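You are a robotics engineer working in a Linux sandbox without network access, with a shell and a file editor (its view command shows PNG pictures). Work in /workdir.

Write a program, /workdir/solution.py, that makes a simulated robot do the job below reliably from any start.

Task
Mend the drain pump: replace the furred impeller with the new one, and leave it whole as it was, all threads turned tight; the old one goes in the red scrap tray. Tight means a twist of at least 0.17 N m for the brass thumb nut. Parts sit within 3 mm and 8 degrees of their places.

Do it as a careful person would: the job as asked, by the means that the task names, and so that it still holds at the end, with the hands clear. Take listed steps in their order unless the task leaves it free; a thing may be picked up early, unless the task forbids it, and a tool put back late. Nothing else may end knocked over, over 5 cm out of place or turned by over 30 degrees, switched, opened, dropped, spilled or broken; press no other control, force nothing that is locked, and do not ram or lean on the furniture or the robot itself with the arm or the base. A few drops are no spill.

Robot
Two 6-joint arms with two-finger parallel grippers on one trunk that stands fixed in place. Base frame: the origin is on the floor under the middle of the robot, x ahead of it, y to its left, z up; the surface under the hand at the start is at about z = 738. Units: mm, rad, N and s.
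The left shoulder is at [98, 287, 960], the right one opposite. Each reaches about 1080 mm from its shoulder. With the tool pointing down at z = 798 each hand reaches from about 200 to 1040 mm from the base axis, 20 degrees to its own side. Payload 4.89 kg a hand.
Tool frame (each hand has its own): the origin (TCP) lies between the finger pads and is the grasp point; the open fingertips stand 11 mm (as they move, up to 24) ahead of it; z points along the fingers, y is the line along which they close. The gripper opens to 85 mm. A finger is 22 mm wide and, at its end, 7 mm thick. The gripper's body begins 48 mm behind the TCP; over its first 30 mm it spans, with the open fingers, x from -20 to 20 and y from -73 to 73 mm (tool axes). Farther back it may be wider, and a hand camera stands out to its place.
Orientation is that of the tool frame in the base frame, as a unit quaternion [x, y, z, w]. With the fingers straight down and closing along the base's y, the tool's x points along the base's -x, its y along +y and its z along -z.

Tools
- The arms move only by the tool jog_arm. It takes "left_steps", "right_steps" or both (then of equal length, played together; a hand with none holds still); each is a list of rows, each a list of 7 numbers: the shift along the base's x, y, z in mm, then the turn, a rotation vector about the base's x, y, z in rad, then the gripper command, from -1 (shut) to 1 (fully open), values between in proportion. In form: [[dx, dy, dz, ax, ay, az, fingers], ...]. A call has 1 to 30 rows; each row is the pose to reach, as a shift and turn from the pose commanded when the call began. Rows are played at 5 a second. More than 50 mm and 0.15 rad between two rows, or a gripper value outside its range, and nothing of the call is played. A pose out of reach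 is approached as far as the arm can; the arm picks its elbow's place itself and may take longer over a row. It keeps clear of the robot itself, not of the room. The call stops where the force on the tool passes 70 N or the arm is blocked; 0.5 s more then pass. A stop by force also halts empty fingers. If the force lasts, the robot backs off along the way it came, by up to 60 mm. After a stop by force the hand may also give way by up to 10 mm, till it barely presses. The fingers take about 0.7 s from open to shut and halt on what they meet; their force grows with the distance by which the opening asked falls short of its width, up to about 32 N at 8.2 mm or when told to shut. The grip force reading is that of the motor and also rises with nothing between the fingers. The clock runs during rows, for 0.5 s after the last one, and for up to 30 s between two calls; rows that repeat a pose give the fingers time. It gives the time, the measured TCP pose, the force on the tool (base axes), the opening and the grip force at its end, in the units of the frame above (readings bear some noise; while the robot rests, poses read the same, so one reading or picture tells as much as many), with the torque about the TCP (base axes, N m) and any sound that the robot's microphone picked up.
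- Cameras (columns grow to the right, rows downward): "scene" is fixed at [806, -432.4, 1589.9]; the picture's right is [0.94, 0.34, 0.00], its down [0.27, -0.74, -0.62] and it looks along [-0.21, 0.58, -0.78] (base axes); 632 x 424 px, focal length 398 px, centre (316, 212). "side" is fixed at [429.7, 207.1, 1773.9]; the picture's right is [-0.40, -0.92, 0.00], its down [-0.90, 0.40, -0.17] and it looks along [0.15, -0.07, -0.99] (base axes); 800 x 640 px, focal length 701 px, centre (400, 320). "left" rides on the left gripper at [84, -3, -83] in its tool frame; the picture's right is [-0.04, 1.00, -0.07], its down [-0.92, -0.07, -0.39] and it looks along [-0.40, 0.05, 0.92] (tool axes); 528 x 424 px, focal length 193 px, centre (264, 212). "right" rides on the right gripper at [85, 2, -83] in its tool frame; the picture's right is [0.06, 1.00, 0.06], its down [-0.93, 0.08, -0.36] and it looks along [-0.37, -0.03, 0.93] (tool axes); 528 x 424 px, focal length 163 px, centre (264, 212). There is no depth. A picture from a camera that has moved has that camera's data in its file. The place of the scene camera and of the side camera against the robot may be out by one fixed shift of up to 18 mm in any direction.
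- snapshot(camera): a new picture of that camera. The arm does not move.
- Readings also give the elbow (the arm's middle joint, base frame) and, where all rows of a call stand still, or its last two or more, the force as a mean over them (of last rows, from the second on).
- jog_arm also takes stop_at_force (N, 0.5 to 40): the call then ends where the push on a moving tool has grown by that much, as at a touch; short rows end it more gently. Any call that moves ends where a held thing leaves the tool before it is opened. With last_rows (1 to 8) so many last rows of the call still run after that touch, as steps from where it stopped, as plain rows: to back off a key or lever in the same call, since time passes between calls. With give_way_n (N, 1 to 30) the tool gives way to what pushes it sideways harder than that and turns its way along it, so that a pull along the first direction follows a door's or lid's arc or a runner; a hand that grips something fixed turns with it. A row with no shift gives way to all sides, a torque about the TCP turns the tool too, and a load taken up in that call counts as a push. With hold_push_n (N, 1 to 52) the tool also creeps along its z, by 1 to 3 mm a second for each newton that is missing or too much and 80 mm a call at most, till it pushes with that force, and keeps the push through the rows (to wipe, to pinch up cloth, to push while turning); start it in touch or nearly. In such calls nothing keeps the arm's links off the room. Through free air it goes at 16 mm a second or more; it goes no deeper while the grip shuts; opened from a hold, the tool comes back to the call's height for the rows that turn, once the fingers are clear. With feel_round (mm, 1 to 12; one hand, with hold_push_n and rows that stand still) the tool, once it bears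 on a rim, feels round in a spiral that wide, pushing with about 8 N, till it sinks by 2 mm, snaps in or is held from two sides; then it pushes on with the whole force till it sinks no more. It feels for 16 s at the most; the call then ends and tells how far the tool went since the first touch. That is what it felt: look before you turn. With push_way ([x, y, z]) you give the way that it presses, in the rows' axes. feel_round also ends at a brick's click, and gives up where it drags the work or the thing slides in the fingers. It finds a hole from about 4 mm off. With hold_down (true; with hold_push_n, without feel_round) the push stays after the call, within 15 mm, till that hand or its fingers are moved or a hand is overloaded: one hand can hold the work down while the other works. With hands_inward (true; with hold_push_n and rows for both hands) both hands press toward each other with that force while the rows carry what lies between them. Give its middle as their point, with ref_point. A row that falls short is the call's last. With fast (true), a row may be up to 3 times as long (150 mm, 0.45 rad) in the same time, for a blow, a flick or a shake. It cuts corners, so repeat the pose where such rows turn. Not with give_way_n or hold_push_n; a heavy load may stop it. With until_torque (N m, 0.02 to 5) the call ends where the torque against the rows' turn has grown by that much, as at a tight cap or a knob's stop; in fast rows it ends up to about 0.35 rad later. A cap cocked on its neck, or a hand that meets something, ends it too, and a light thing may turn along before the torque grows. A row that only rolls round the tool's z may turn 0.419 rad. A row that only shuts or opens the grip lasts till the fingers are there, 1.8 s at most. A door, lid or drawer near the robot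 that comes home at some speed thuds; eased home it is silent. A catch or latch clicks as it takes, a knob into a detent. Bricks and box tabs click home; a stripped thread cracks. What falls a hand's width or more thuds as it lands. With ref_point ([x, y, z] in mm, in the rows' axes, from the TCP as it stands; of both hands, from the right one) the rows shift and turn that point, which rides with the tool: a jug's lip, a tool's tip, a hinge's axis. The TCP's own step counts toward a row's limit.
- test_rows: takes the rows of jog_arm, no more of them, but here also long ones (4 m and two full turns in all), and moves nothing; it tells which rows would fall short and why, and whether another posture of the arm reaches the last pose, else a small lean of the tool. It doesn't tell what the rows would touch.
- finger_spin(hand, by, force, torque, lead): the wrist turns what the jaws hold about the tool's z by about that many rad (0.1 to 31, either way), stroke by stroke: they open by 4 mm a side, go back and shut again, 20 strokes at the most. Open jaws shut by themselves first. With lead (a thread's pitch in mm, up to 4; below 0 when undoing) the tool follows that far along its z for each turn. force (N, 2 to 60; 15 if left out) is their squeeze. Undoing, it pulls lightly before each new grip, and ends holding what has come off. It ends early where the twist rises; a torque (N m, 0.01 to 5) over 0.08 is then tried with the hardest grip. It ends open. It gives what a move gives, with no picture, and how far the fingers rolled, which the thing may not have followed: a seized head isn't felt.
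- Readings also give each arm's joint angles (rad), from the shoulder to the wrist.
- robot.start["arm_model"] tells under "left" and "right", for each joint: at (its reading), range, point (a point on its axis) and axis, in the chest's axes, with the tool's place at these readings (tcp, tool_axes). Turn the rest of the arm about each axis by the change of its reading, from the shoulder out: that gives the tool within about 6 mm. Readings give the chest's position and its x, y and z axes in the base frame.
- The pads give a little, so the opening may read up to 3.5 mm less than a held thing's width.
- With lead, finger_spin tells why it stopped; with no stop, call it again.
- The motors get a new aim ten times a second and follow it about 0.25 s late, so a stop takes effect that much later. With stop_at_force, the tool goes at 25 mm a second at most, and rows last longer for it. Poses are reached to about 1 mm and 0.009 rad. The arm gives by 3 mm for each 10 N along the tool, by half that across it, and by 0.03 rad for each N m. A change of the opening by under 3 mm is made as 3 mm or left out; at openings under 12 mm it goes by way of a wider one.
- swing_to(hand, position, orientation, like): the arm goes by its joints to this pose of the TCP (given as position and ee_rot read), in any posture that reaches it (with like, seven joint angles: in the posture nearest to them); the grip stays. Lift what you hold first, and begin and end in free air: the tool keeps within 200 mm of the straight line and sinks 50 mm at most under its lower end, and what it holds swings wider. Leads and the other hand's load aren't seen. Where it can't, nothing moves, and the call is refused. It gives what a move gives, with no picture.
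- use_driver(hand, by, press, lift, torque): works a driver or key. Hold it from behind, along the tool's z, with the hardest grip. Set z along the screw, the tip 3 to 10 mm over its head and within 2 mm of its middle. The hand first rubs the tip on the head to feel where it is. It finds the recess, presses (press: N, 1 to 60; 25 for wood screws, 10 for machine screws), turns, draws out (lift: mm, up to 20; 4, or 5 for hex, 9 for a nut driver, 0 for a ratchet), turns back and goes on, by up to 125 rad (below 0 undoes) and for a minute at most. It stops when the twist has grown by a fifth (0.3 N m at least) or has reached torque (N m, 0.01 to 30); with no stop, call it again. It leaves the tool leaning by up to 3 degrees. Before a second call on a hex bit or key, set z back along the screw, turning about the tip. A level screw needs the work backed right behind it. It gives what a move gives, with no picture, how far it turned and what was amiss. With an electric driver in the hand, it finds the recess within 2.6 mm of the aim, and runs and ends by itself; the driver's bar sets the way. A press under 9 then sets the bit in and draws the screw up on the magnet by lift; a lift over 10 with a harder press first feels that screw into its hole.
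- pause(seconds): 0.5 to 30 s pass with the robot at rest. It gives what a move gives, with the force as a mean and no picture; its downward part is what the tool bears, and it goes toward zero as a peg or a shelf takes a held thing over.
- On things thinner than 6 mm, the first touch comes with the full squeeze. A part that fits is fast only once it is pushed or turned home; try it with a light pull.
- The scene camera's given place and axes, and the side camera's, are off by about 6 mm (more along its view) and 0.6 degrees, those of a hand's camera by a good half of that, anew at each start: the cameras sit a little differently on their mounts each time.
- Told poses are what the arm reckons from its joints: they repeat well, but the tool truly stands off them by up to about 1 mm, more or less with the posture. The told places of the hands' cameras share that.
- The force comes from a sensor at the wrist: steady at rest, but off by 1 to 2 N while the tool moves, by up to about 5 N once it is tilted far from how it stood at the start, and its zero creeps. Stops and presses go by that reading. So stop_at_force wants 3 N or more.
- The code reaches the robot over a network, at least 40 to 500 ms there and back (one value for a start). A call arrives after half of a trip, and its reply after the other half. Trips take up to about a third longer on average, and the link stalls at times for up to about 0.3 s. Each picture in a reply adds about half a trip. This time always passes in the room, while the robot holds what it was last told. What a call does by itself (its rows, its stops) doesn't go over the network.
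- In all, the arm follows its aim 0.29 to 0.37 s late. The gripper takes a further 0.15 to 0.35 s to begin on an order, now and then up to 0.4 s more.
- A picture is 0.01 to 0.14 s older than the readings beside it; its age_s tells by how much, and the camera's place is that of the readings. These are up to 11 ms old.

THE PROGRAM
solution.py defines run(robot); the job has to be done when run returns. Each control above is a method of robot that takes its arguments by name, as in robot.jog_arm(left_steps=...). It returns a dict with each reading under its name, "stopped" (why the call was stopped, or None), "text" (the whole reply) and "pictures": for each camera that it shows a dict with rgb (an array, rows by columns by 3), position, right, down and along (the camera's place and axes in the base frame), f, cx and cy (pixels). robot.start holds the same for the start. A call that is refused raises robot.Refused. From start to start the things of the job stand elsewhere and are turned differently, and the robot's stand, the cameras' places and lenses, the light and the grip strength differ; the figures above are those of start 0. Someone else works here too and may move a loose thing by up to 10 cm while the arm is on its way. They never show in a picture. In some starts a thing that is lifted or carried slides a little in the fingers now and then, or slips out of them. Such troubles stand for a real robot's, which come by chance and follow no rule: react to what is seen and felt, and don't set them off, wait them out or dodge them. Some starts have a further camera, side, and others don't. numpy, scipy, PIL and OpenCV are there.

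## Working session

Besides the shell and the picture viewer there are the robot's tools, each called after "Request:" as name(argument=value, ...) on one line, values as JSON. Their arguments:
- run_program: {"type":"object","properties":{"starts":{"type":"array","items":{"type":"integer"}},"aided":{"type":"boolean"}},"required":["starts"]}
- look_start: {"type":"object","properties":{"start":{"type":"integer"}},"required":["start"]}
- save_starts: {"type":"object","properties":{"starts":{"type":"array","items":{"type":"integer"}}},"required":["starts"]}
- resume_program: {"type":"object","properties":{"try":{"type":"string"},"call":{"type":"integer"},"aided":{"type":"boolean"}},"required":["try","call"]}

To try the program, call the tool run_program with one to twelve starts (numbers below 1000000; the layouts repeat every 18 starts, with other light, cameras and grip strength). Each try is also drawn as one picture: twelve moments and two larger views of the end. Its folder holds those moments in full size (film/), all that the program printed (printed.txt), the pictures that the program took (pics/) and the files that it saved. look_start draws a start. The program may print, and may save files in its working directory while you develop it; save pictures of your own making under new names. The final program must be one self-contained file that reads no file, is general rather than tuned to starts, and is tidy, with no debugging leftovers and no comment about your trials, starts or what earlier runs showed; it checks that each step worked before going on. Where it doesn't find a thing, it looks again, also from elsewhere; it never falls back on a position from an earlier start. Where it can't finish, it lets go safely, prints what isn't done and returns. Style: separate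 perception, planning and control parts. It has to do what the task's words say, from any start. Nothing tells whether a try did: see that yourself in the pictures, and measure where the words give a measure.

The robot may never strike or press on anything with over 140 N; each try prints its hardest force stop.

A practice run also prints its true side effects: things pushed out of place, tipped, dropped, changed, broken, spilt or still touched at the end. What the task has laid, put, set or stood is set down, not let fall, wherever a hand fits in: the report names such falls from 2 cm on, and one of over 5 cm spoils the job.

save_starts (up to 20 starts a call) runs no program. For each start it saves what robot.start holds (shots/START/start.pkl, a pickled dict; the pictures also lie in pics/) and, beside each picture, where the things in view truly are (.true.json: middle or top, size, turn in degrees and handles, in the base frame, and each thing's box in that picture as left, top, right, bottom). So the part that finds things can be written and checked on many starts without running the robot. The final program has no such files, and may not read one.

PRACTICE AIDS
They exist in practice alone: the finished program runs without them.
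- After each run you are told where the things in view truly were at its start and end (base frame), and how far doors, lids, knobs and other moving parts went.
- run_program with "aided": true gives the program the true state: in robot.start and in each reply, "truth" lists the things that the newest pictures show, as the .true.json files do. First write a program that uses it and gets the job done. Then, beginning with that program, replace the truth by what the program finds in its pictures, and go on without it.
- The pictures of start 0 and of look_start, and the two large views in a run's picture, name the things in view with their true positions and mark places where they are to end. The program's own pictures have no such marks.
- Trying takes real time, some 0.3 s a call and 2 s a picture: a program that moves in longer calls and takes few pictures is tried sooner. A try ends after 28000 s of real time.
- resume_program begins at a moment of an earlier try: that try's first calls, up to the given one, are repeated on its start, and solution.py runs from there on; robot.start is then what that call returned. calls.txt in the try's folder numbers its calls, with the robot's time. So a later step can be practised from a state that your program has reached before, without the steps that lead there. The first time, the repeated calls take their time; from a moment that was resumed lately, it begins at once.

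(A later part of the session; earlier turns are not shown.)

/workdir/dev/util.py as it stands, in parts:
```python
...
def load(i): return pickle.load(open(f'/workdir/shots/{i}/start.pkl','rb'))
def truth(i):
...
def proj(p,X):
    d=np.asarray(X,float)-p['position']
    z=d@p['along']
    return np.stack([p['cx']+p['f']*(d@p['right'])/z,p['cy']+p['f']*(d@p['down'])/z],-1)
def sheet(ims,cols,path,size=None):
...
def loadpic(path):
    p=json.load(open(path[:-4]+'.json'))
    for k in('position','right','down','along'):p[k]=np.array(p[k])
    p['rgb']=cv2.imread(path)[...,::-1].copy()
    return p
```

View /workdir/dev/a.png

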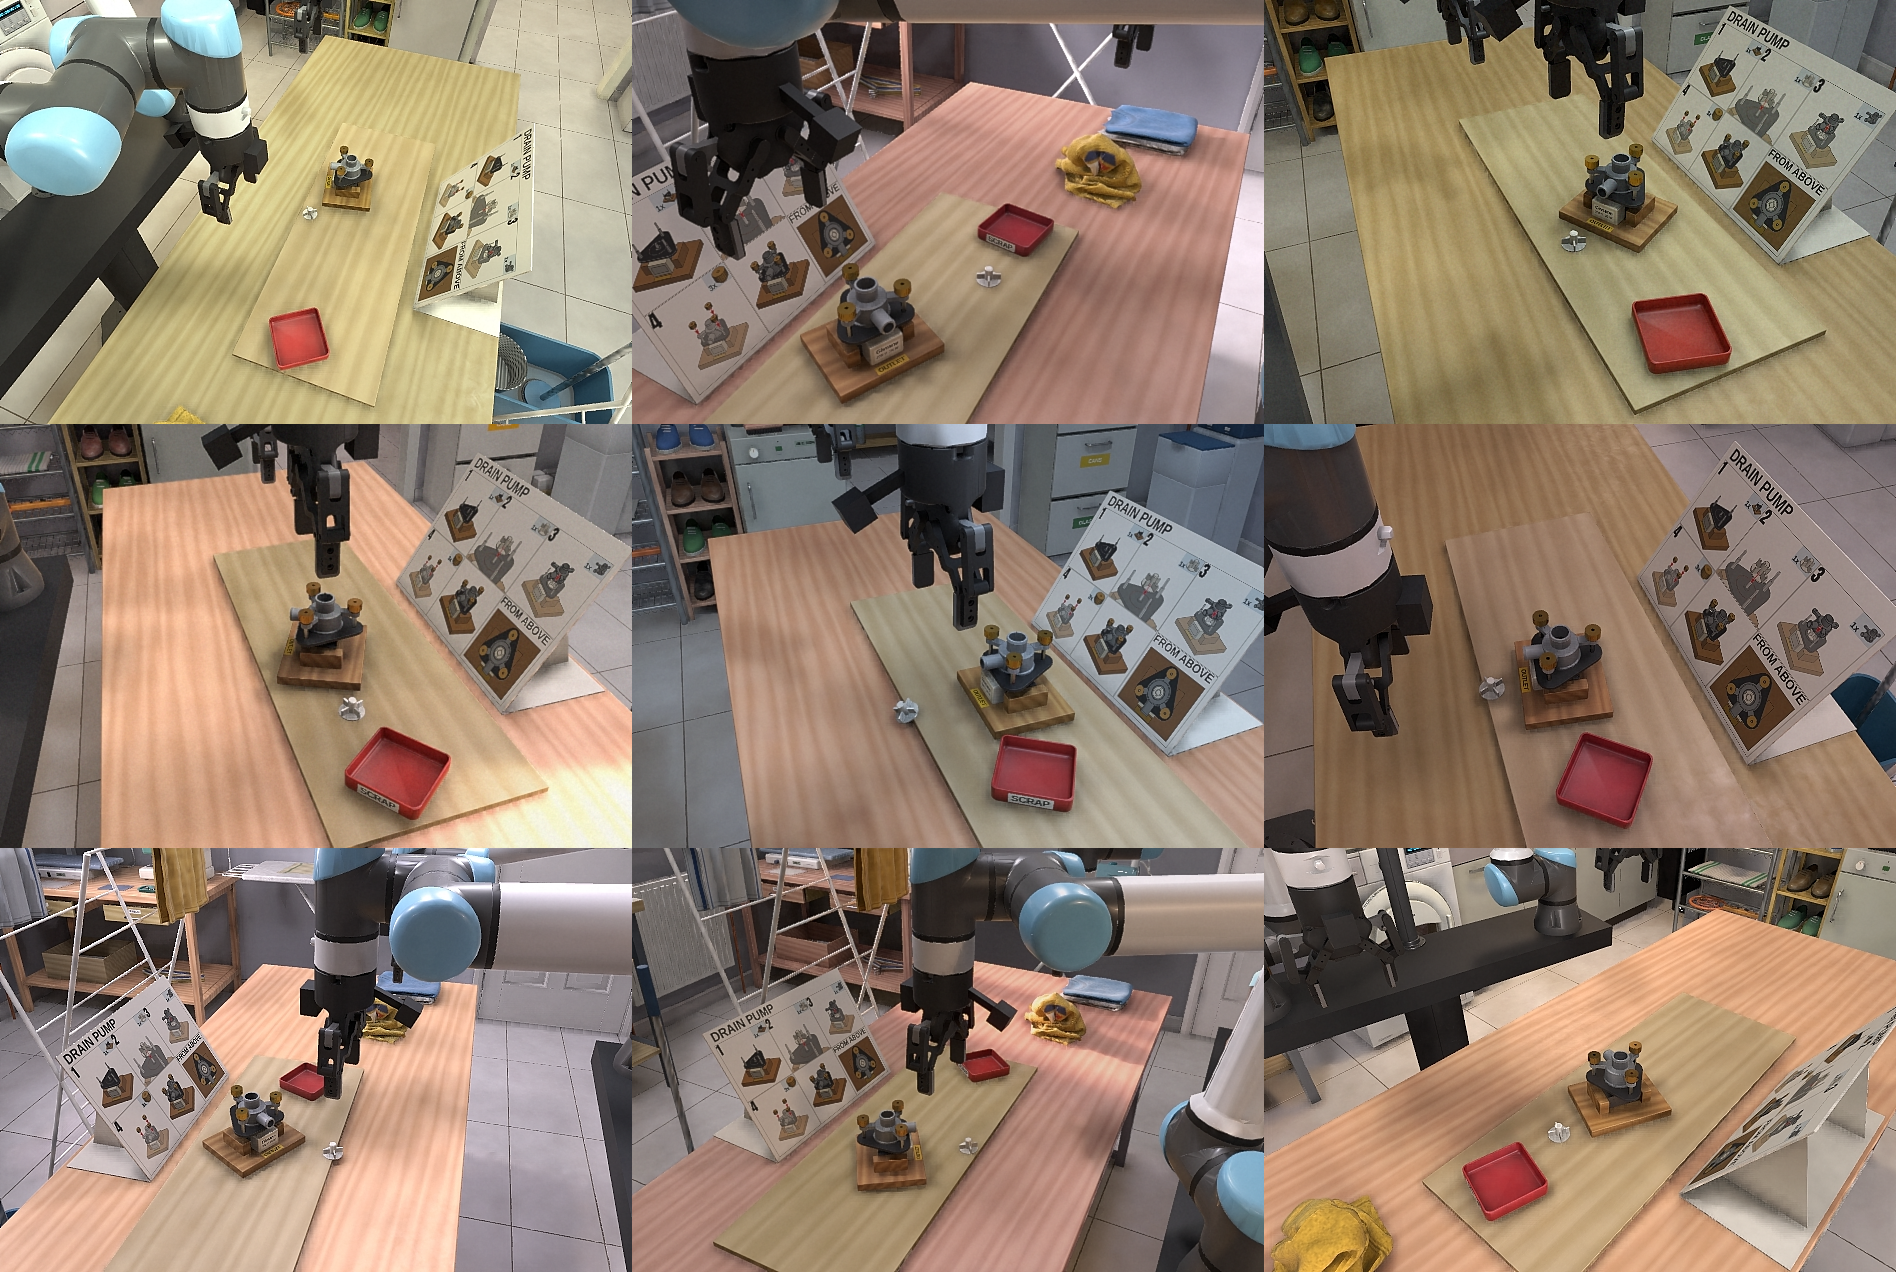

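View /workdir/dev/b.png

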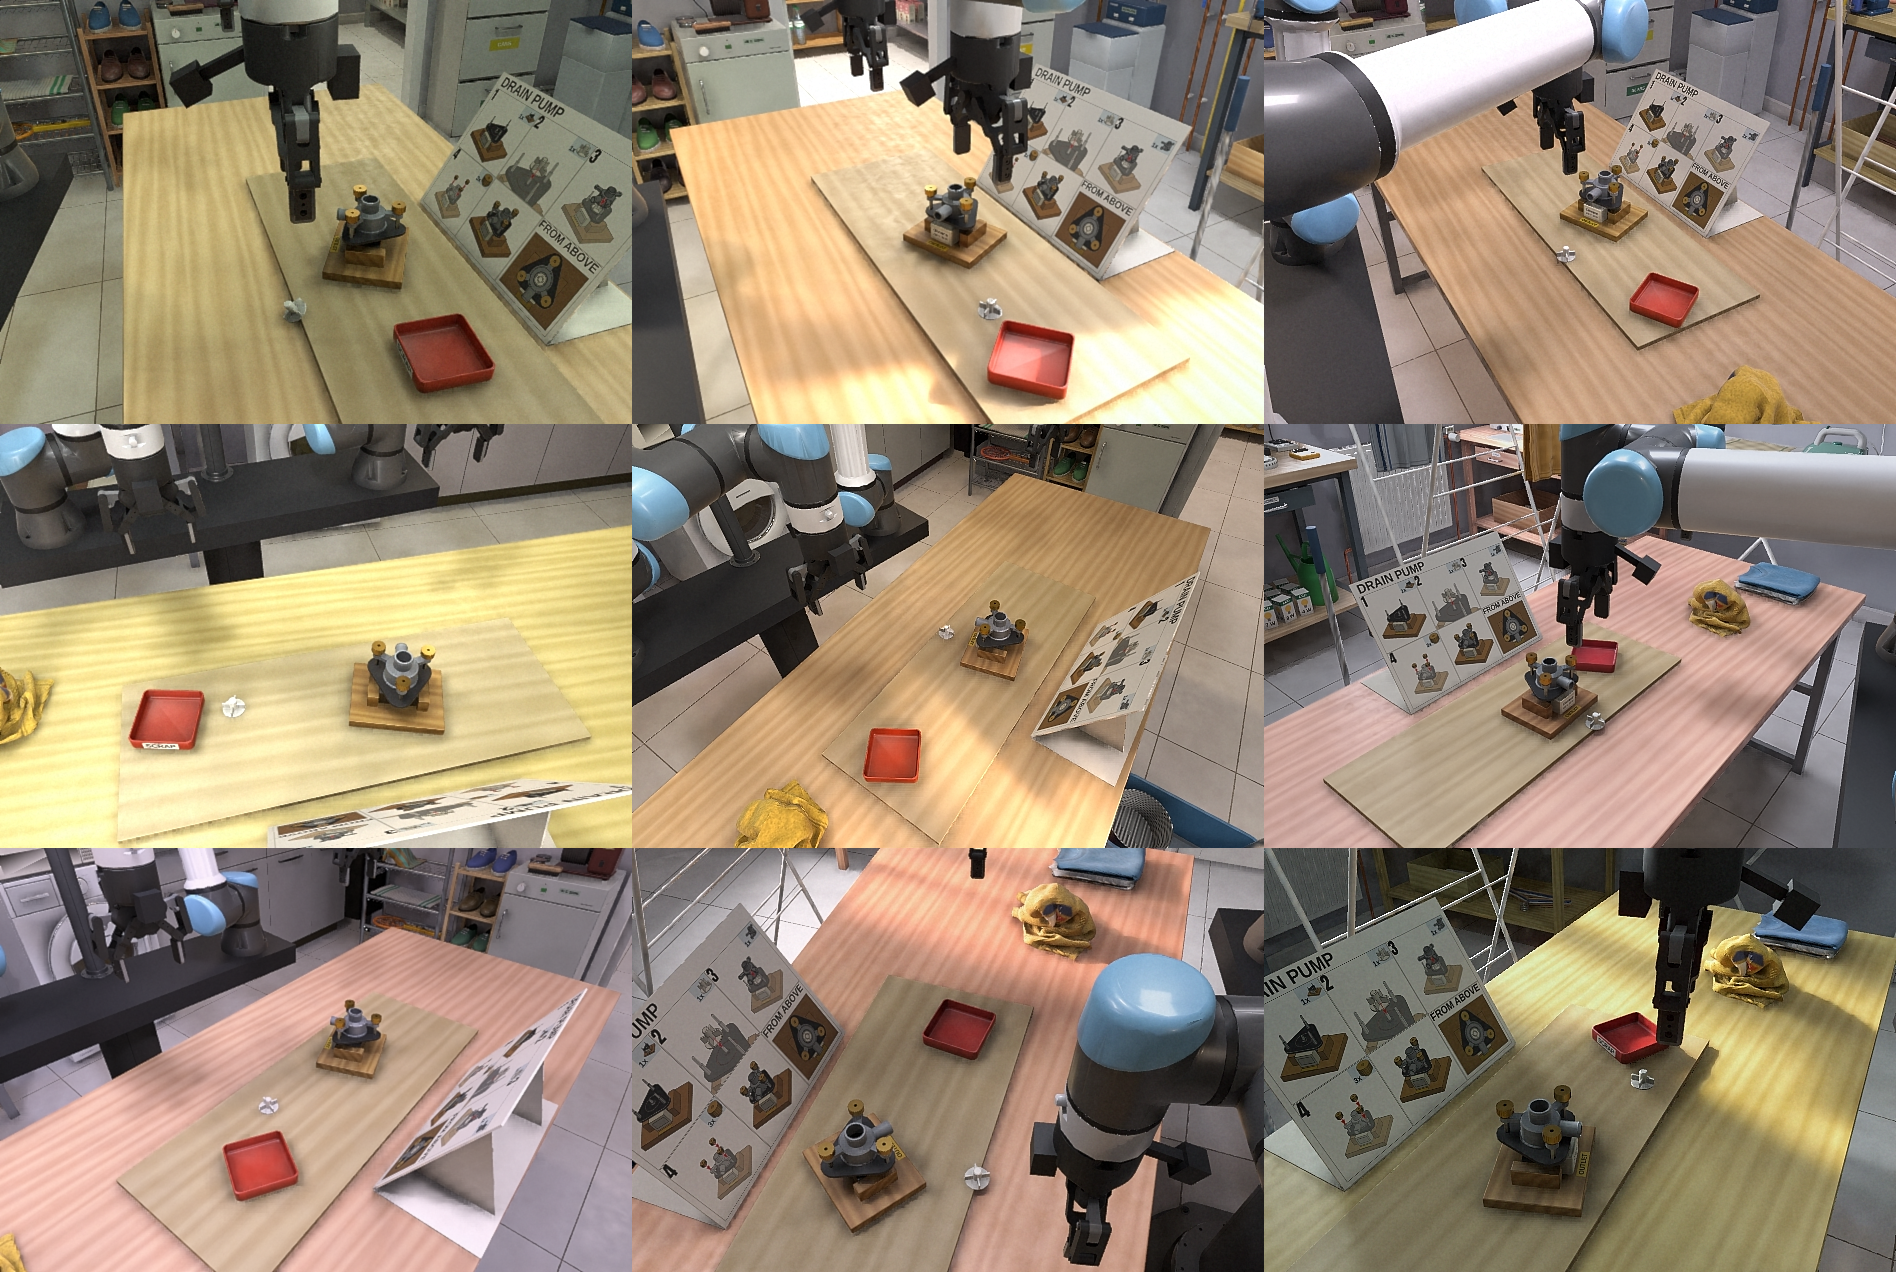

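```bash
cd /workdir/dev && python3 -c "
from util import *
ims=[]
for i in [1,2,3,4,5,9,16,17]:
    s=load(i);T=truth(i);p=s['pictures']['scene']
    u,v=proj(p,T['pump motor'][0]['centre']).astype(int)
    ims.append(cv2.resize(cv2.getRectSubPix(p['rgb'],(150,150),(float(u),float(v))),None,fx=3,fy=3,interpolation=cv2.INTER_CUBIC))
sheet(ims,4,'a.png')
sheet([load(i)['pictures']['side']['rgb'] for i in range(1,13)],4,'b.png',(480,384))
"
```

```text
(no output)
```

View /workdir/dev/a.png

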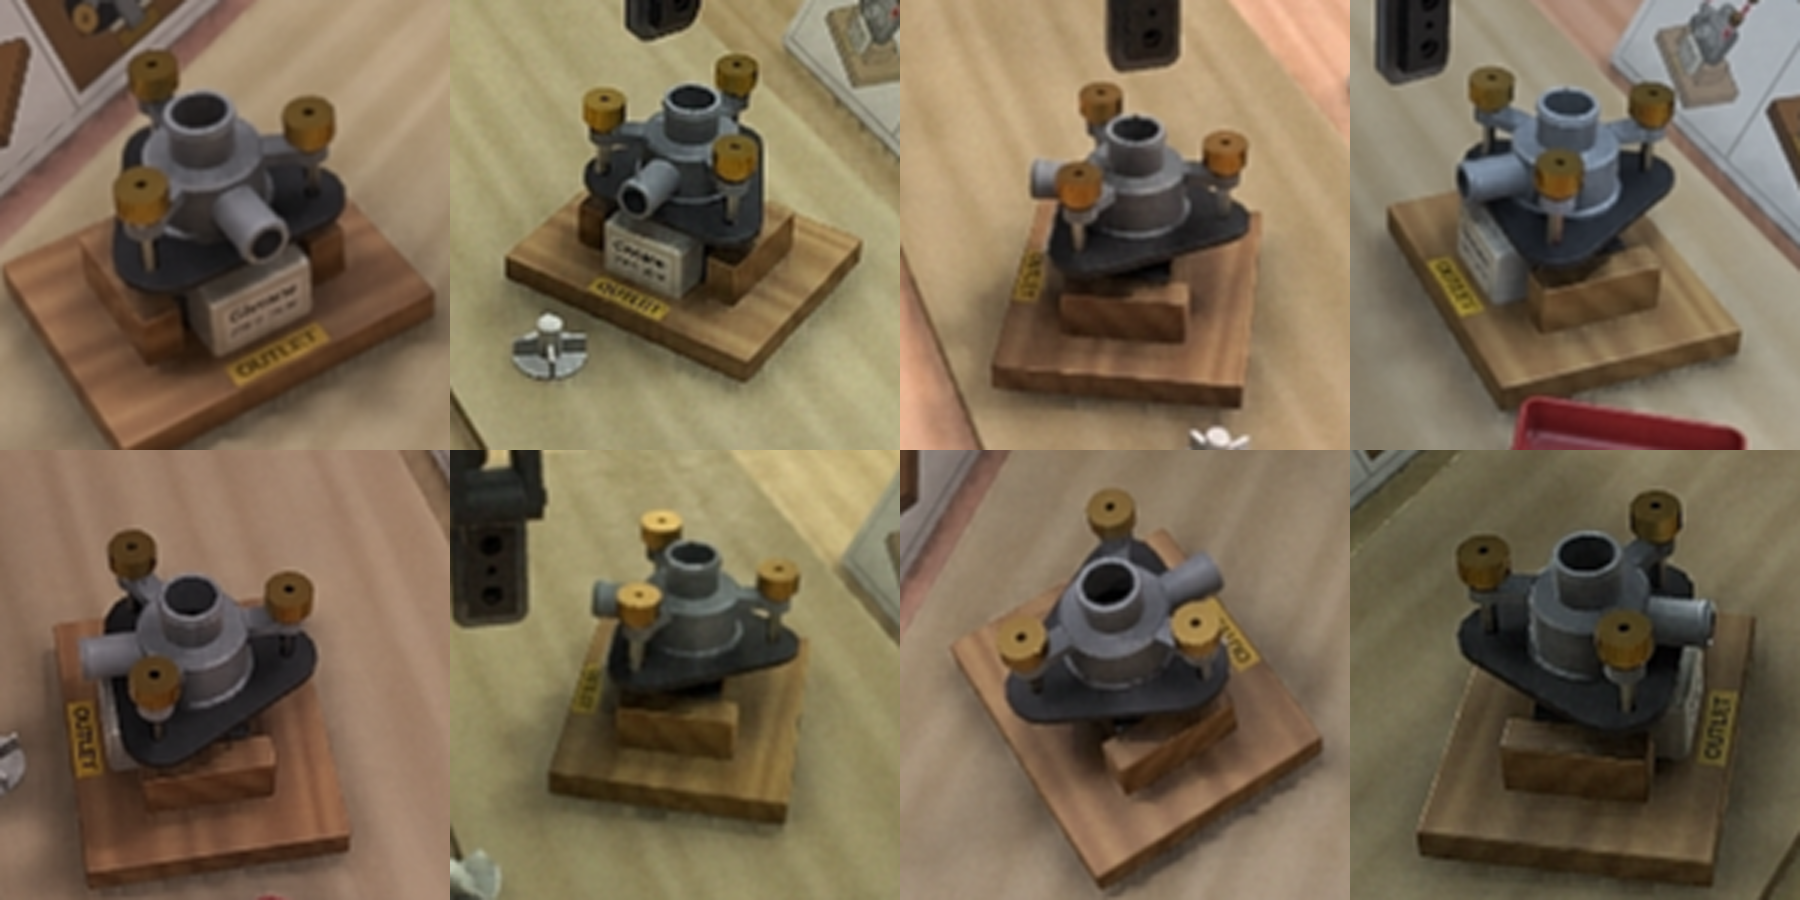

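View /workdir/dev/b.png

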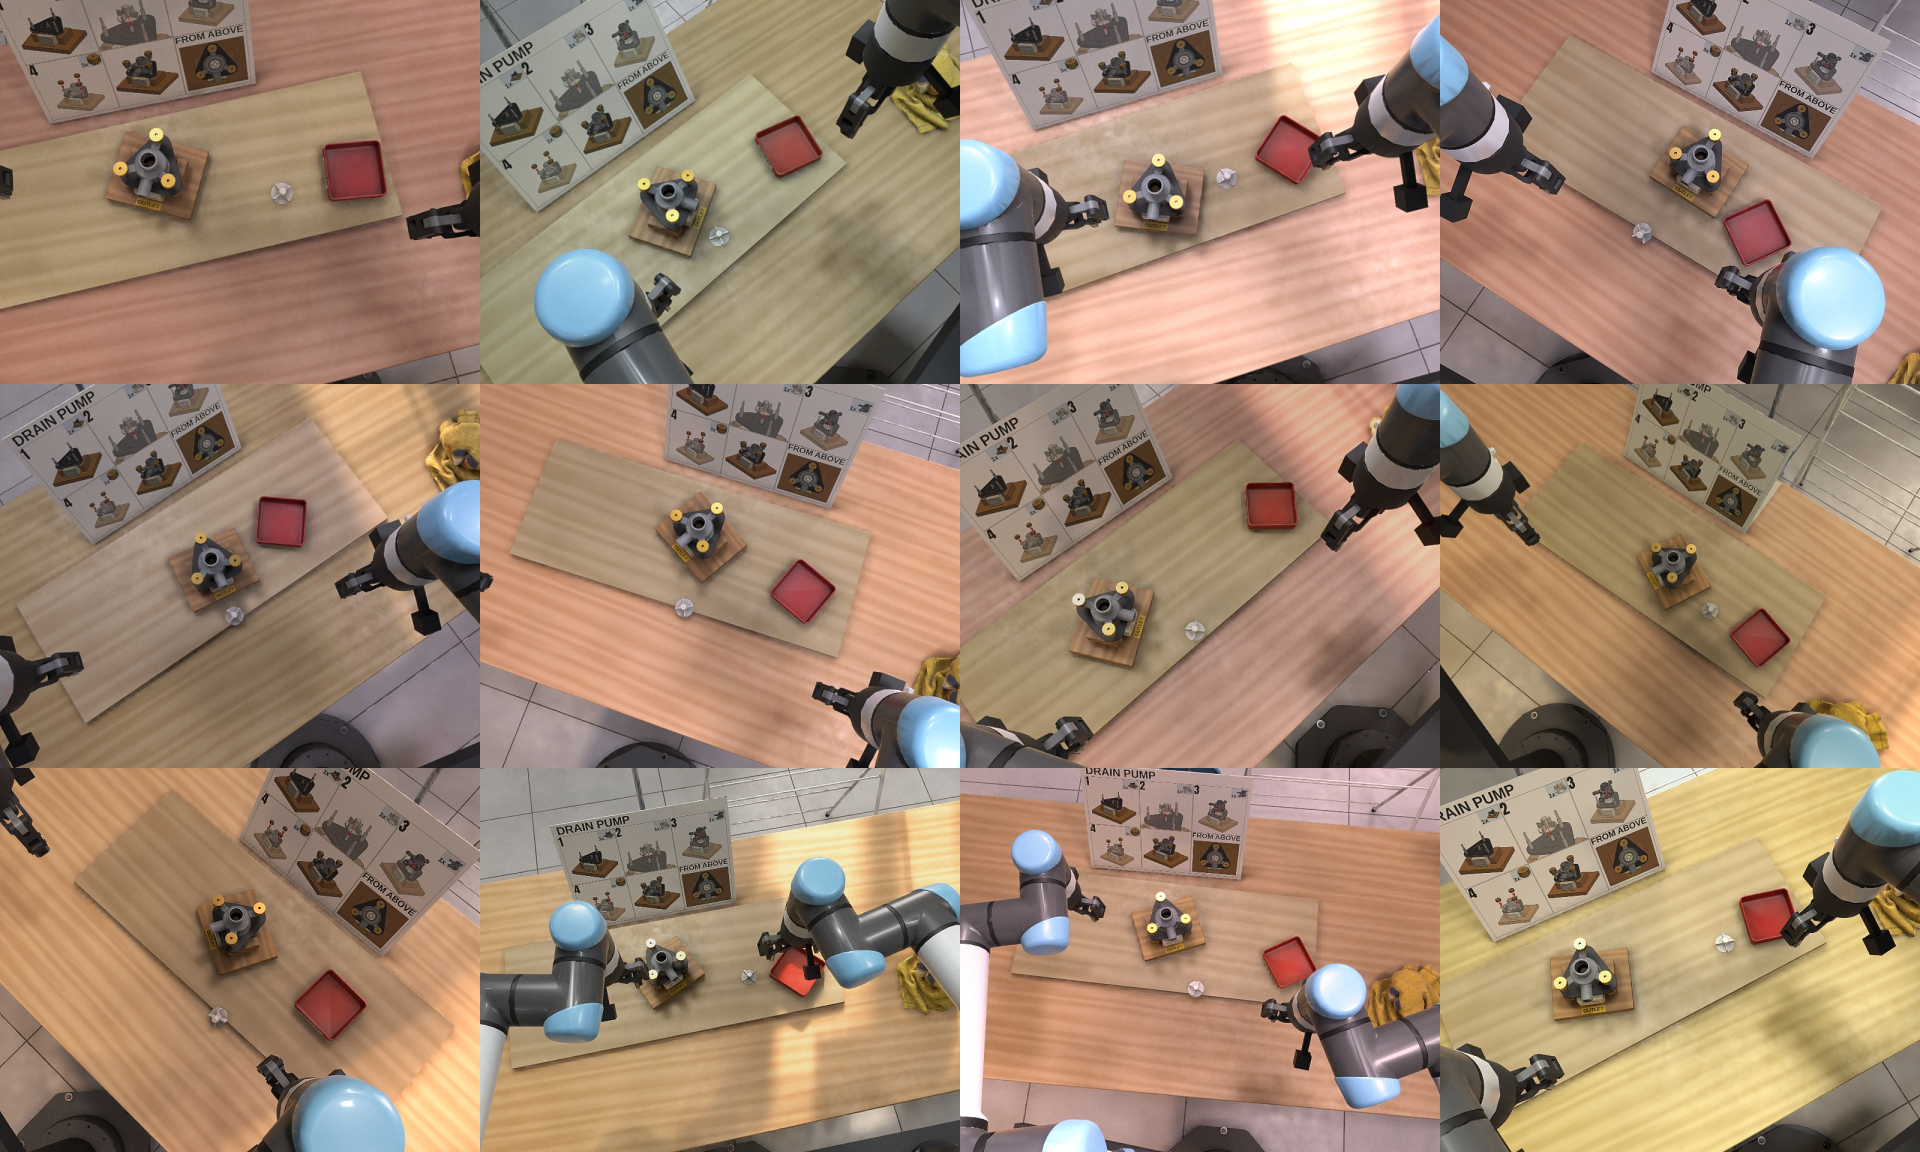

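```bash
cd /workdir && cat > dev/lib0.py <<'E'
import numpy as np, pickle, json
from scipy.spatial.transform import Rotation as Rot
DOWN=np.diag([-1.,1.,-1.])
def down(yaw): return Rot.from_euler('z',yaw).as_matrix()@DOWN
class Arm:
    def __init__(s,robot,side):
        s.r=robot;s.side=side;s.last=robot.start;s.grip=1.0
    def get(s,k): return np.array(s.last[s.side+'_'+k],float)
    @property
    def p(s): return s.get('position')
    @property
    def R(s): return Rot.from_quat(s.get('ee_rot')).as_matrix()
    def show(s,tag):
        t=[l for l in s.last['text'].split('\n') if not l.startswith(('left_','right_','chest','clock','truth'))]
        yaw=np.degrees(np.arctan2(-s.R[1,0],-s.R[0,0]))
        print(f"{tag}: t={s.last['clock']} p={s.p} yaw={yaw:.1f} z={s.R[:2,2].round(3)} F={s.get('contact_force')} T={s.get('torque')} o={s.get('opening')} g={s.get('finger_force')} stop={s.last['stopped']} pics={list(s.last.get('pictures',{}))}",[x[:400] for x in t])
    def jog(s,rows,**k):
        s.last=s.r.jog_arm(**{s.side+'_steps':[[float(x) for x in r] for r in rows]},**k);return s.last
    def move(s,p=None,R=None,opening=None,step=40,hold=0,**k):
        if opening is not None: s.grip=float(np.clip(opening/42.5-1,-1,1))
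        d=np.zeros(3) if p is None else np.asarray(p,float)-s.p
        w=np.zeros(3) if R is None else Rot.from_matrix(R@s.R.T).as_rotvec()
        n=max(1,int(np.ceil(max(np.linalg.norm(d)/step,np.linalg.norm(w)/0.14))))
        rows=[[*(d*i/n),*(w*i/n),s.grip] for i in range(1,n+1)]
        rows+= [rows[-1]]*hold
        if len(rows)>30:
            s.jog(rows[:30],**k)
            if s.last['stopped']: return s.last
            return s.move(p,R,None,step,hold,**k)
        return s.jog(rows,**k)
    def snap(s,cam=None):
        return s.r.snapshot(camera=cam or s.side)
def things(rep,name): return [t for t in (rep['truth']['things'] if isinstance(rep['truth'],dict) else rep['truth']) if t['name']==name]
E
cat > dev/e1.py <<'E'
def run(robot):
    print(robot.start['truth'])
    a=Arm(robot,'left')
    m=things(robot.start,'pump motor')[0]; c=np.array(m['centre'])
    nuts=things(robot.start,'brass thumb nut')
    imp=things(robot.start,'new impeller')[0]
    top=nuts[0]['foot_top_z'][1]
    a.move([c[0]+90,c[1]-10,top+120],Rot.from_euler('y',-0.5).as_matrix()@down(0));a.show('leaf');r=a.snap();print(r.keys(), r['text'][:1500])
    for yaw,h in((0,100),(0,35),(0.9,35),(-0.9,35)):
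        a.move([c[0],c[1],top+h],down(yaw),hold=2);a.show('view');a.snap()
    i=np.array(imp['centre'])
    a.move([i[0],i[1],top+35],down(0))
    a.move([i[0]+30,i[1],i[2]+30],down(0),hold=2);a.show('imp');a.snap()
    a.move([i[0],i[1],top+35],down(0))
    n=np.array(nuts[0]['centre'])
    yaw=np.arctan2(n[1]-c[1],n[0]-c[0])
    a.move([n[0],n[1],top+35],down(yaw),opening=40,hold=2);a.show('above');a.snap()
    a.move([n[0],n[1],top+9],down(yaw),hold=2,stop_at_force=8);a.show('at');a.snap()
    a.move(opening=0,hold=3);a.show('grip');a.snap()
    a.last=robot.finger_spin(hand='left',by=-31,lead=-1.0,force=20);a.show('spin');r=a.snap();print(things(r,'brass thumb nut'),things(r,'pump motor'))
    a.snap('scene')
E
cat dev/lib0.py dev/e1.py > solution.py
```

```text
(no output)
```

Request:
run_program(starts=[0], aided=true)

```text
start 0: the program ran to its end; ended at 92 s after 23 calls; force stops 0; side effects: the hand isn't clear of drain motor; picture: runs/002_start0/film.png
truly, at the start (base frame, mm): pump motor middle [647.0, 312.0, 803.0], turned -79.0 degrees; pump housing middle [647.0, 313.0, 841.0], turned -79.0 degrees; new impeller middle [577.0, 187.0, 761.0], turned -138.0 degrees; brass thumb nut middle [692.0, 322.0, 854.0], turned -141.0 degrees; brass thumb nut middle [616.0, 347.0, 854.0], turned -78.0 degrees; brass thumb nut middle [632.0, 268.0, 855.0], turned -176.0 degrees; furred impeller middle [647.0, 312.0, 830.0], turned -79.0 degrees; drain scrap top [674.0, -146.0, 753.0], turned -146.0 degrees; red scrap tray middle [674.0, -146.0, 762.0], turned -146.0 degrees
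truly, at the end (base frame, mm): pump motor middle [647.0, 312.0, 803.0], turned -79.0 degrees; pump housing middle [647.0, 313.0, 841.0], turned -79.0 degrees; new impeller middle [577.0, 187.0, 761.0], turned -138.0 degrees; brass thumb nut middle [692.0, 322.0, 856.0], turned -4.0 degrees; brass thumb nut middle [616.0, 347.0, 854.0], turned -78.0 degrees; brass thumb nut middle [632.0, 268.0, 855.0], turned -176.0 degrees; furred impeller middle [647.0, 312.0, 830.0], turned -79.0 degrees; drain scrap top [674.0, -146.0, 753.0], turned -146.0 degrees; drain pump work board middle [702.0, 185.0, 743.0], turned -89.0 degrees; drain pump leaflet middle [988.0, 224.0, 870.0], turned -90.0 degrees; red scrap tray middle [674.0, -146.0, 762.0], turned -146.0 degrees
top=None pics=[] ["left joints allow a turn about the tool's z of: [2.967, -2.967]"]
dict_keys(['stopped', 'text', 'taken', 'truth', 'pictures']) taken
view: t=4.4 p=[648.2 311.8 963.1] yaw=-0.0 z=[0.004 0.   ] F=[ 0.6 -0.1  0.3] T=[0.02 0.09 0.01] o=85.3 g=0.1 stop=None pics=[] ["left joints allow a turn about the tool's z of: [2.967, -2.967]"]
view: t=6.0 p=[646.6 312.6 897.8] yaw=-0.0 z=[-0.004 -0.004] F=[-0.1  0.3  0.2] T=[-0.02 -0.01  0.01] o=85.3 g=0.1 stop=None pics=[] ["left joints allow a turn about the tool's z of: [2.967, -2.967]"]
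view: t=8.7 p=[646.8 311.7 898.1] yaw=51.8 z=[0.001 0.003] F=[-0.2  0.1  0.2] T=[-0.01 -0.01  0.01] o=85.3 g=0.0 stop=None pics=[] ["left joints allow a turn about the tool's z of: [3.84, -2.094]"]
view: t=12.5 p=[647.6 312.  898.2] yaw=-51.7 z=[ 0.004 -0.002] F=[-0.1 -0.3  0.2] T=[ 0.05 -0.02  0.  ] o=85.3 g=0.0 stop=None pics=[] ["left joints allow a turn about the tool's z of: [2.094, -4.014]"]
imp: t=16.5 p=[607.5 187.5 790.8] yaw=0.0 z=[ 0.002 -0.008] F=[-0.2 -0.1  0.5] T=[ 0.03 -0.03  0.03] o=85.3 g=0.1 stop=None pics=[] ["left joints allow a turn about the tool's z of: [3.142, -2.793]"]
above: t=20.2 p=[692.1 322.3 897.3] yaw=12.6 z=[0.002 0.004] F=[-0.3 -0.2  0.2] T=[ 0.05 -0.05  0.01] o=40.3 g=0.0 stop=None pics=[] ["left joints allow a turn about the tool's z of: [3.142, -2.793]"]
at: t=22.4 p=[692.  322.  872.9] yaw=12.6 z=[0.002 0.004] F=[-0.1 -0.3  0.5] T=[ 0.06 -0.02  0.03] o=40.3 g=0.1 stop=None pics=[] ["left joints allow a turn about the tool's z of: [3.142, -2.793]"]
grip: t=24.7 p=[692.  321.8 873. ] yaw=12.6 z=[ 0.003 -0.008] F=[ 0.1 -1.4  0.4] T=[-0.11  0.02  0.07] o=22.1 g=31.3 stop=None pics=[] ["left joints allow a turn about the tool's z of: [3.142, -2.793]"]
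spin: t=91.7 p=[692.  321.6 876.4] yaw=152.5 z=[0.005 0.003] F=[0.  0.1 0.4] T=[0.   0.02 0.02] o=33.6 g=0.1 stop=None pics=[] ['fingers rolled: -15.01', 'strokes: 6']
[{'name': 'brass thumb nut', 'centre': [692.0, 322.0, 856.0], 'size': [23.0, 23.0, 17.0], 'yaw': -4.0, 'tilt': 0, 'foot_top_z': [848.0, 865.0]}, {'name': 'brass thumb nut', 'centre': [616.0, 347.0, 854.0], 'size': [23.0, 23.0, 17.0], 'yaw': -78.0, 'tilt': 0, 'foot_top_z': [845.0, 862.0]}, {'name': 'brass thumb nut', 'centre': [632.0, 268.0, 855.0], 'size': [23.0, 23.0, 17.0], 'yaw': -176.0, 'tilt': 0, 'foot_top_z': [847.0, 863.0]}] [{'name': 'pump motor', 'centre': [647.0, 312.0, 803.0], 'size': [158.0, 130.0, 109.0], 'yaw': -79.0, 'tilt': 0, 'foot_top_z': [749.0, 858.0]}]
```

```bash
cd /workdir; ls runs/002_start0 runs/002_start0/pics; cat runs/002_start0/calls.txt | cut -c1-200 | tail -8; cd dev; cat > pics.py <<'E'
import sys
from util import *
fs=sorted(glob.glob(f'/workdir/runs/{sys.argv[1]}*/pics/*.png'))
fs=[f for f in fs if '/000_' not in f]
if len(sys.argv)>2: fs=[f for f in fs if int(f.split('/')[-1].split('_')[0]) in eval(sys.argv[2])]
ims=[]
for f in fs:
    i=cv2.imread(f)[...,::-1].copy();cv2.putText(i,f.split('/')[-1],(5,20),0,0.6,(0,255,0),2);ims.append(i)
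sheet(ims,int(sys.argv[3]) if len(sys.argv)>3 else 3,'a.png',(528,424))
E
python3 pics.py 002
```

```text
runs/002_start0:
calls.txt
film
film.png
pics
printed.txt
solution.py

runs/002_start0/pics:
000_left.json
000_left.png
000_right.json
000_right.png
000_scene.json
000_scene.png
000_side.json
000_side.png
002_left.json
002_left.png
004_left.json
004_left.png
007_left.json
007_left.png
009_left.json
009_left.png
012_left.json
012_left.png
015_left.json
015_left.png
019_left.json
019_left.png
021_left.json
021_left.png
024_left.json
024_left.png
027_left.json
027_left.png
028_scene.json
028_scene.png
16 20.3 s snapshot
17 22.4 s jog_arm
18 22.5 s snapshot
19 24.7 s jog_arm
20 24.8 s snapshot
21 91.7 s finger_spin
22 91.7 s snapshot
23 91.8 s snapshot
```

View /workdir/dev/a.png

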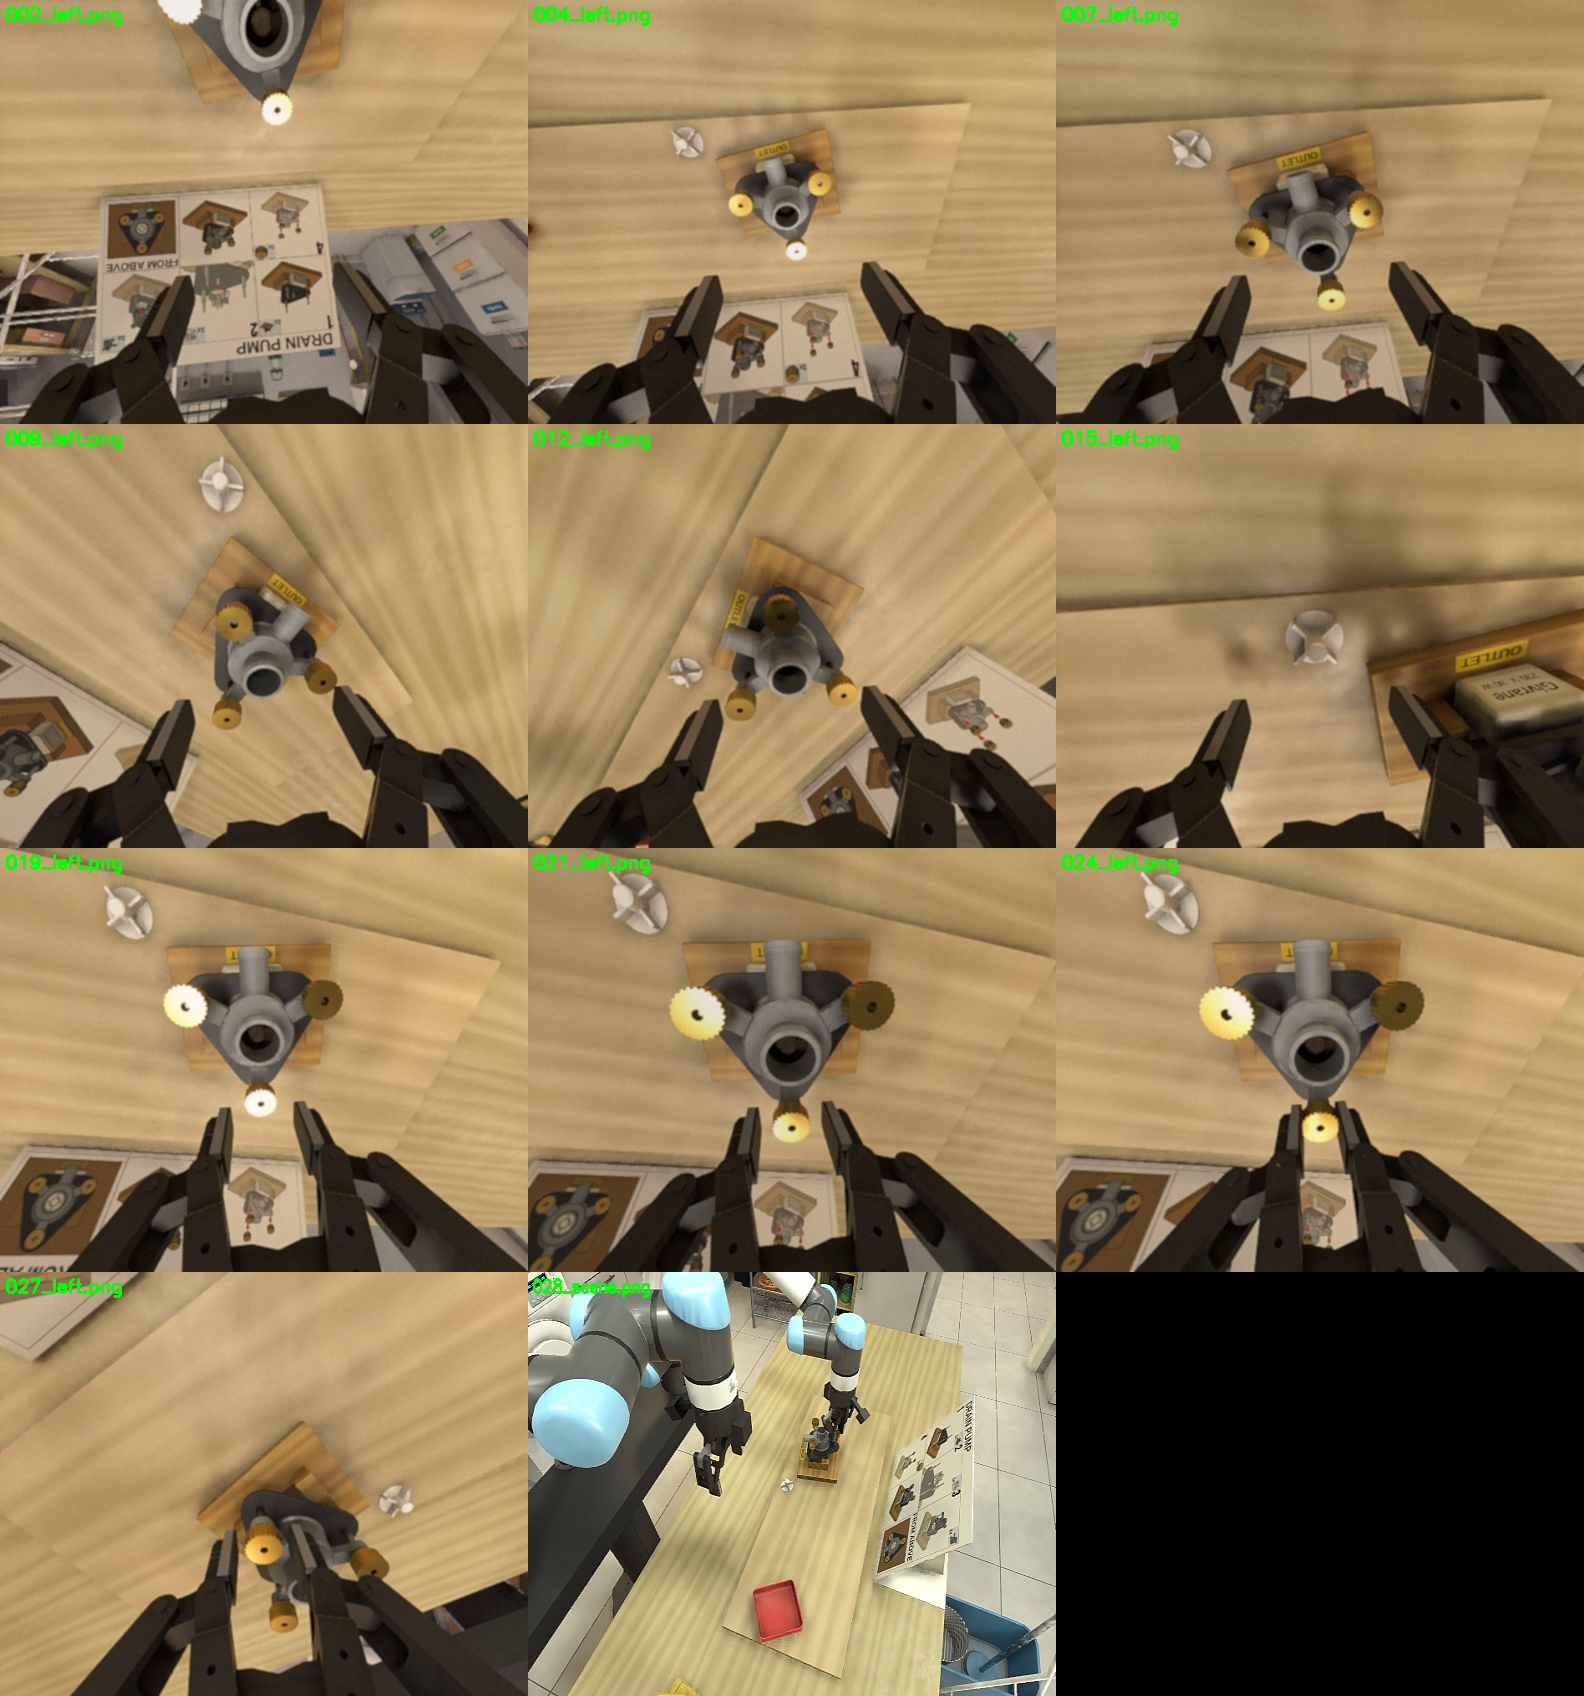

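```bash
cd /workdir && cat > dev/e2.py <<'E'
def brief(r,*names):
    for n in names:
        print('   ',n,[(t['centre'],t['yaw'],t['tilt'],t['foot_top_z']) for t in things(r,n)])
def run(robot):
    a=Arm(robot,'left')
    a.last=robot.pause(seconds=0.5);a.grip=33.6/42.5-1
    for k in range(6):
        a.last=robot.finger_spin(hand='left',by=-31,lead=-1.0,force=20);a.show('spin');r=a.snap();brief(r,'brass thumb nut')
        if a.get('opening')<26: break
    a.grip=-1
    for k in range(3):
        a.move(a.p+[0,0,5],stop_at_force=8,hold=2);a.show('lift')
    a.move(a.p+[0,0,15],stop_at_force=8,hold=2);a.show('lift');r=a.snap();brief(r,'brass thumb nut')
    a.move(a.p,down(0.2));r=a.snap()
    a.move(a.p+[40,0,-15],down(0.2));r=a.snap()
E
cat dev/lib0.py dev/e2.py > solution.py
```

```text
(no output)
```

Request:
resume_program(try="002_start0", call=21, aided=true)

```text
start 0: the program ran to its end; ended at 228 s after 14 calls; force stops 0; side effects: drain nut0 is still touched; picture: runs/003_start0/film.png
truly, at the start (base frame, mm): pump motor middle [647.0, 312.0, 803.0], turned -79.0 degrees; pump housing middle [647.0, 313.0, 841.0], turned -79.0 degrees; new impeller middle [577.0, 187.0, 761.0], turned -138.0 degrees; brass thumb nut middle [692.0, 322.0, 854.0], turned -141.0 degrees; brass thumb nut middle [616.0, 347.0, 854.0], turned -78.0 degrees; brass thumb nut middle [632.0, 268.0, 855.0], turned -176.0 degrees; furred impeller middle [647.0, 312.0, 830.0], turned -79.0 degrees; drain scrap top [674.0, -146.0, 753.0], turned -146.0 degrees; red scrap tray middle [674.0, -146.0, 762.0], turned -146.0 degrees
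truly, at the end (base frame, mm): pump motor middle [647.0, 312.0, 803.0], turned -79.0 degrees; pump housing middle [647.0, 313.0, 841.0], turned -79.0 degrees; new impeller middle [577.0, 187.0, 761.0], turned -138.0 degrees; brass thumb nut middle [732.0, 322.0, 878.0], turned -146.0 degrees; brass thumb nut middle [616.0, 347.0, 854.0], turned -78.0 degrees; brass thumb nut middle [632.0, 268.0, 855.0], turned -176.0 degrees; furred impeller middle [647.0, 312.0, 830.0], turned -79.0 degrees; drain scrap top [674.0, -146.0, 753.0], turned -146.0 degrees; drain pump work board middle [702.0, 185.0, 743.0], turned -89.0 degrees; drain pump leaflet middle [988.0, 224.0, 870.0], turned -90.0 degrees; red scrap tray middle [674.0, -146.0, 762.0], turned -146.0 degrees
spin: t=156.8 p=[692.9 321.3 879.3] yaw=152.6 z=[-0.002  0.   ] F=[-0.2  0.   0.2] T=[ 0.04 -0.01  0.01] o=32.3 g=0.1 stop=None pics=[] ['fingers rolled: -12.566', 'strokes: 5']
    brass thumb nut [([692.0, 322.0, 858.0], -5.0, 0, [849.0, 866.0]), ([616.0, 347.0, 854.0], -78.0, 0, [845.0, 862.0]), ([632.0, 268.0, 855.0], -176.0, 0, [847.0, 863.0])]
spin: t=216.5 p=[692.1 322.3 885.3] yaw=152.2 z=[ 0.001 -0.015] F=[ 0.1 -0.3 -0.3] T=[0.06 0.02 0.01] o=21.2 g=31.6 stop=it has come off its thread and is still held pics=[] ['fingers rolled: -12.566', 'strokes: 5', 'stopped: it has come off its thread and is still held']
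    brass thumb nut [([692.0, 322.0, 863.0], -5.0, 0, [855.0, 872.0]), ([616.0, 347.0, 854.0], -78.0, 0, [845.0, 862.0]), ([632.0, 268.0, 855.0], -176.0, 0, [847.0, 863.0])]
lift: t=217.9 p=[692.1 322.6 890.7] yaw=152.2 z=[ 0.001 -0.015] F=[ 0.3  0.  -0.9] T=[0.04 0.05 0.01] o=21.2 g=31.4 stop=None pics=[] ["left joints allow a turn about the tool's z of: [5.585, -0.349]"]
lift: t=219.3 p=[692.  322.5 895.7] yaw=152.2 z=[ 0.001 -0.015] F=[ 0.5  0.  -0.6] T=[0.03 0.11 0.01] o=21.2 g=31.9 stop=None pics=[] ["left joints allow a turn about the tool's z of: [5.585, -0.349]"]
lift: t=220.6 p=[692.2 322.3 900.7] yaw=152.2 z=[ 0.001 -0.015] F=[ 0.2 -0.2 -0.9] T=[0.04 0.03 0.02] o=21.2 g=31.8 stop=None pics=[] ["left joints allow a turn about the tool's z of: [5.585, -0.349]"]
lift: t=222.3 p=[692.1 322.4 915.5] yaw=152.2 z=[ 0.001 -0.015] F=[ 0.1 -0.3 -0.3] T=[0.05 0.02 0.02] o=21.2 g=32.1 stop=None pics=[] ["left joints allow a turn about the tool's z of: [5.585, -0.349]"]
    brass thumb nut [([692.0, 322.0, 894.0], -5.0, 0, [885.0, 902.0]), ([616.0, 347.0, 854.0], -78.0, 0, [845.0, 862.0]), ([632.0, 268.0, 855.0], -176.0, 0, [847.0, 863.0])]
```

```bash
ls /workdir/runs
```

```text
002_start0
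003_start0
```

```bash
cd /workdir/dev; ls ../runs/003_start0/pics; python3 -c "
from util import *
fs=sorted(glob.glob('/workdir/runs/003_start0/pics/*left.png'))[-3:]
sheet([cv2.resize(loadpic(f)['rgb'][90:330,160:380],None,fx=2.7,fy=2.7,interpolation=cv2.INTER_CUBIC) for f in fs],3,'a.png')"
```

```text
031_left.json
031_left.png
034_left.json
034_left.png
039_left.json
039_left.png
041_left.json
041_left.png
044_left.json
044_left.png
```

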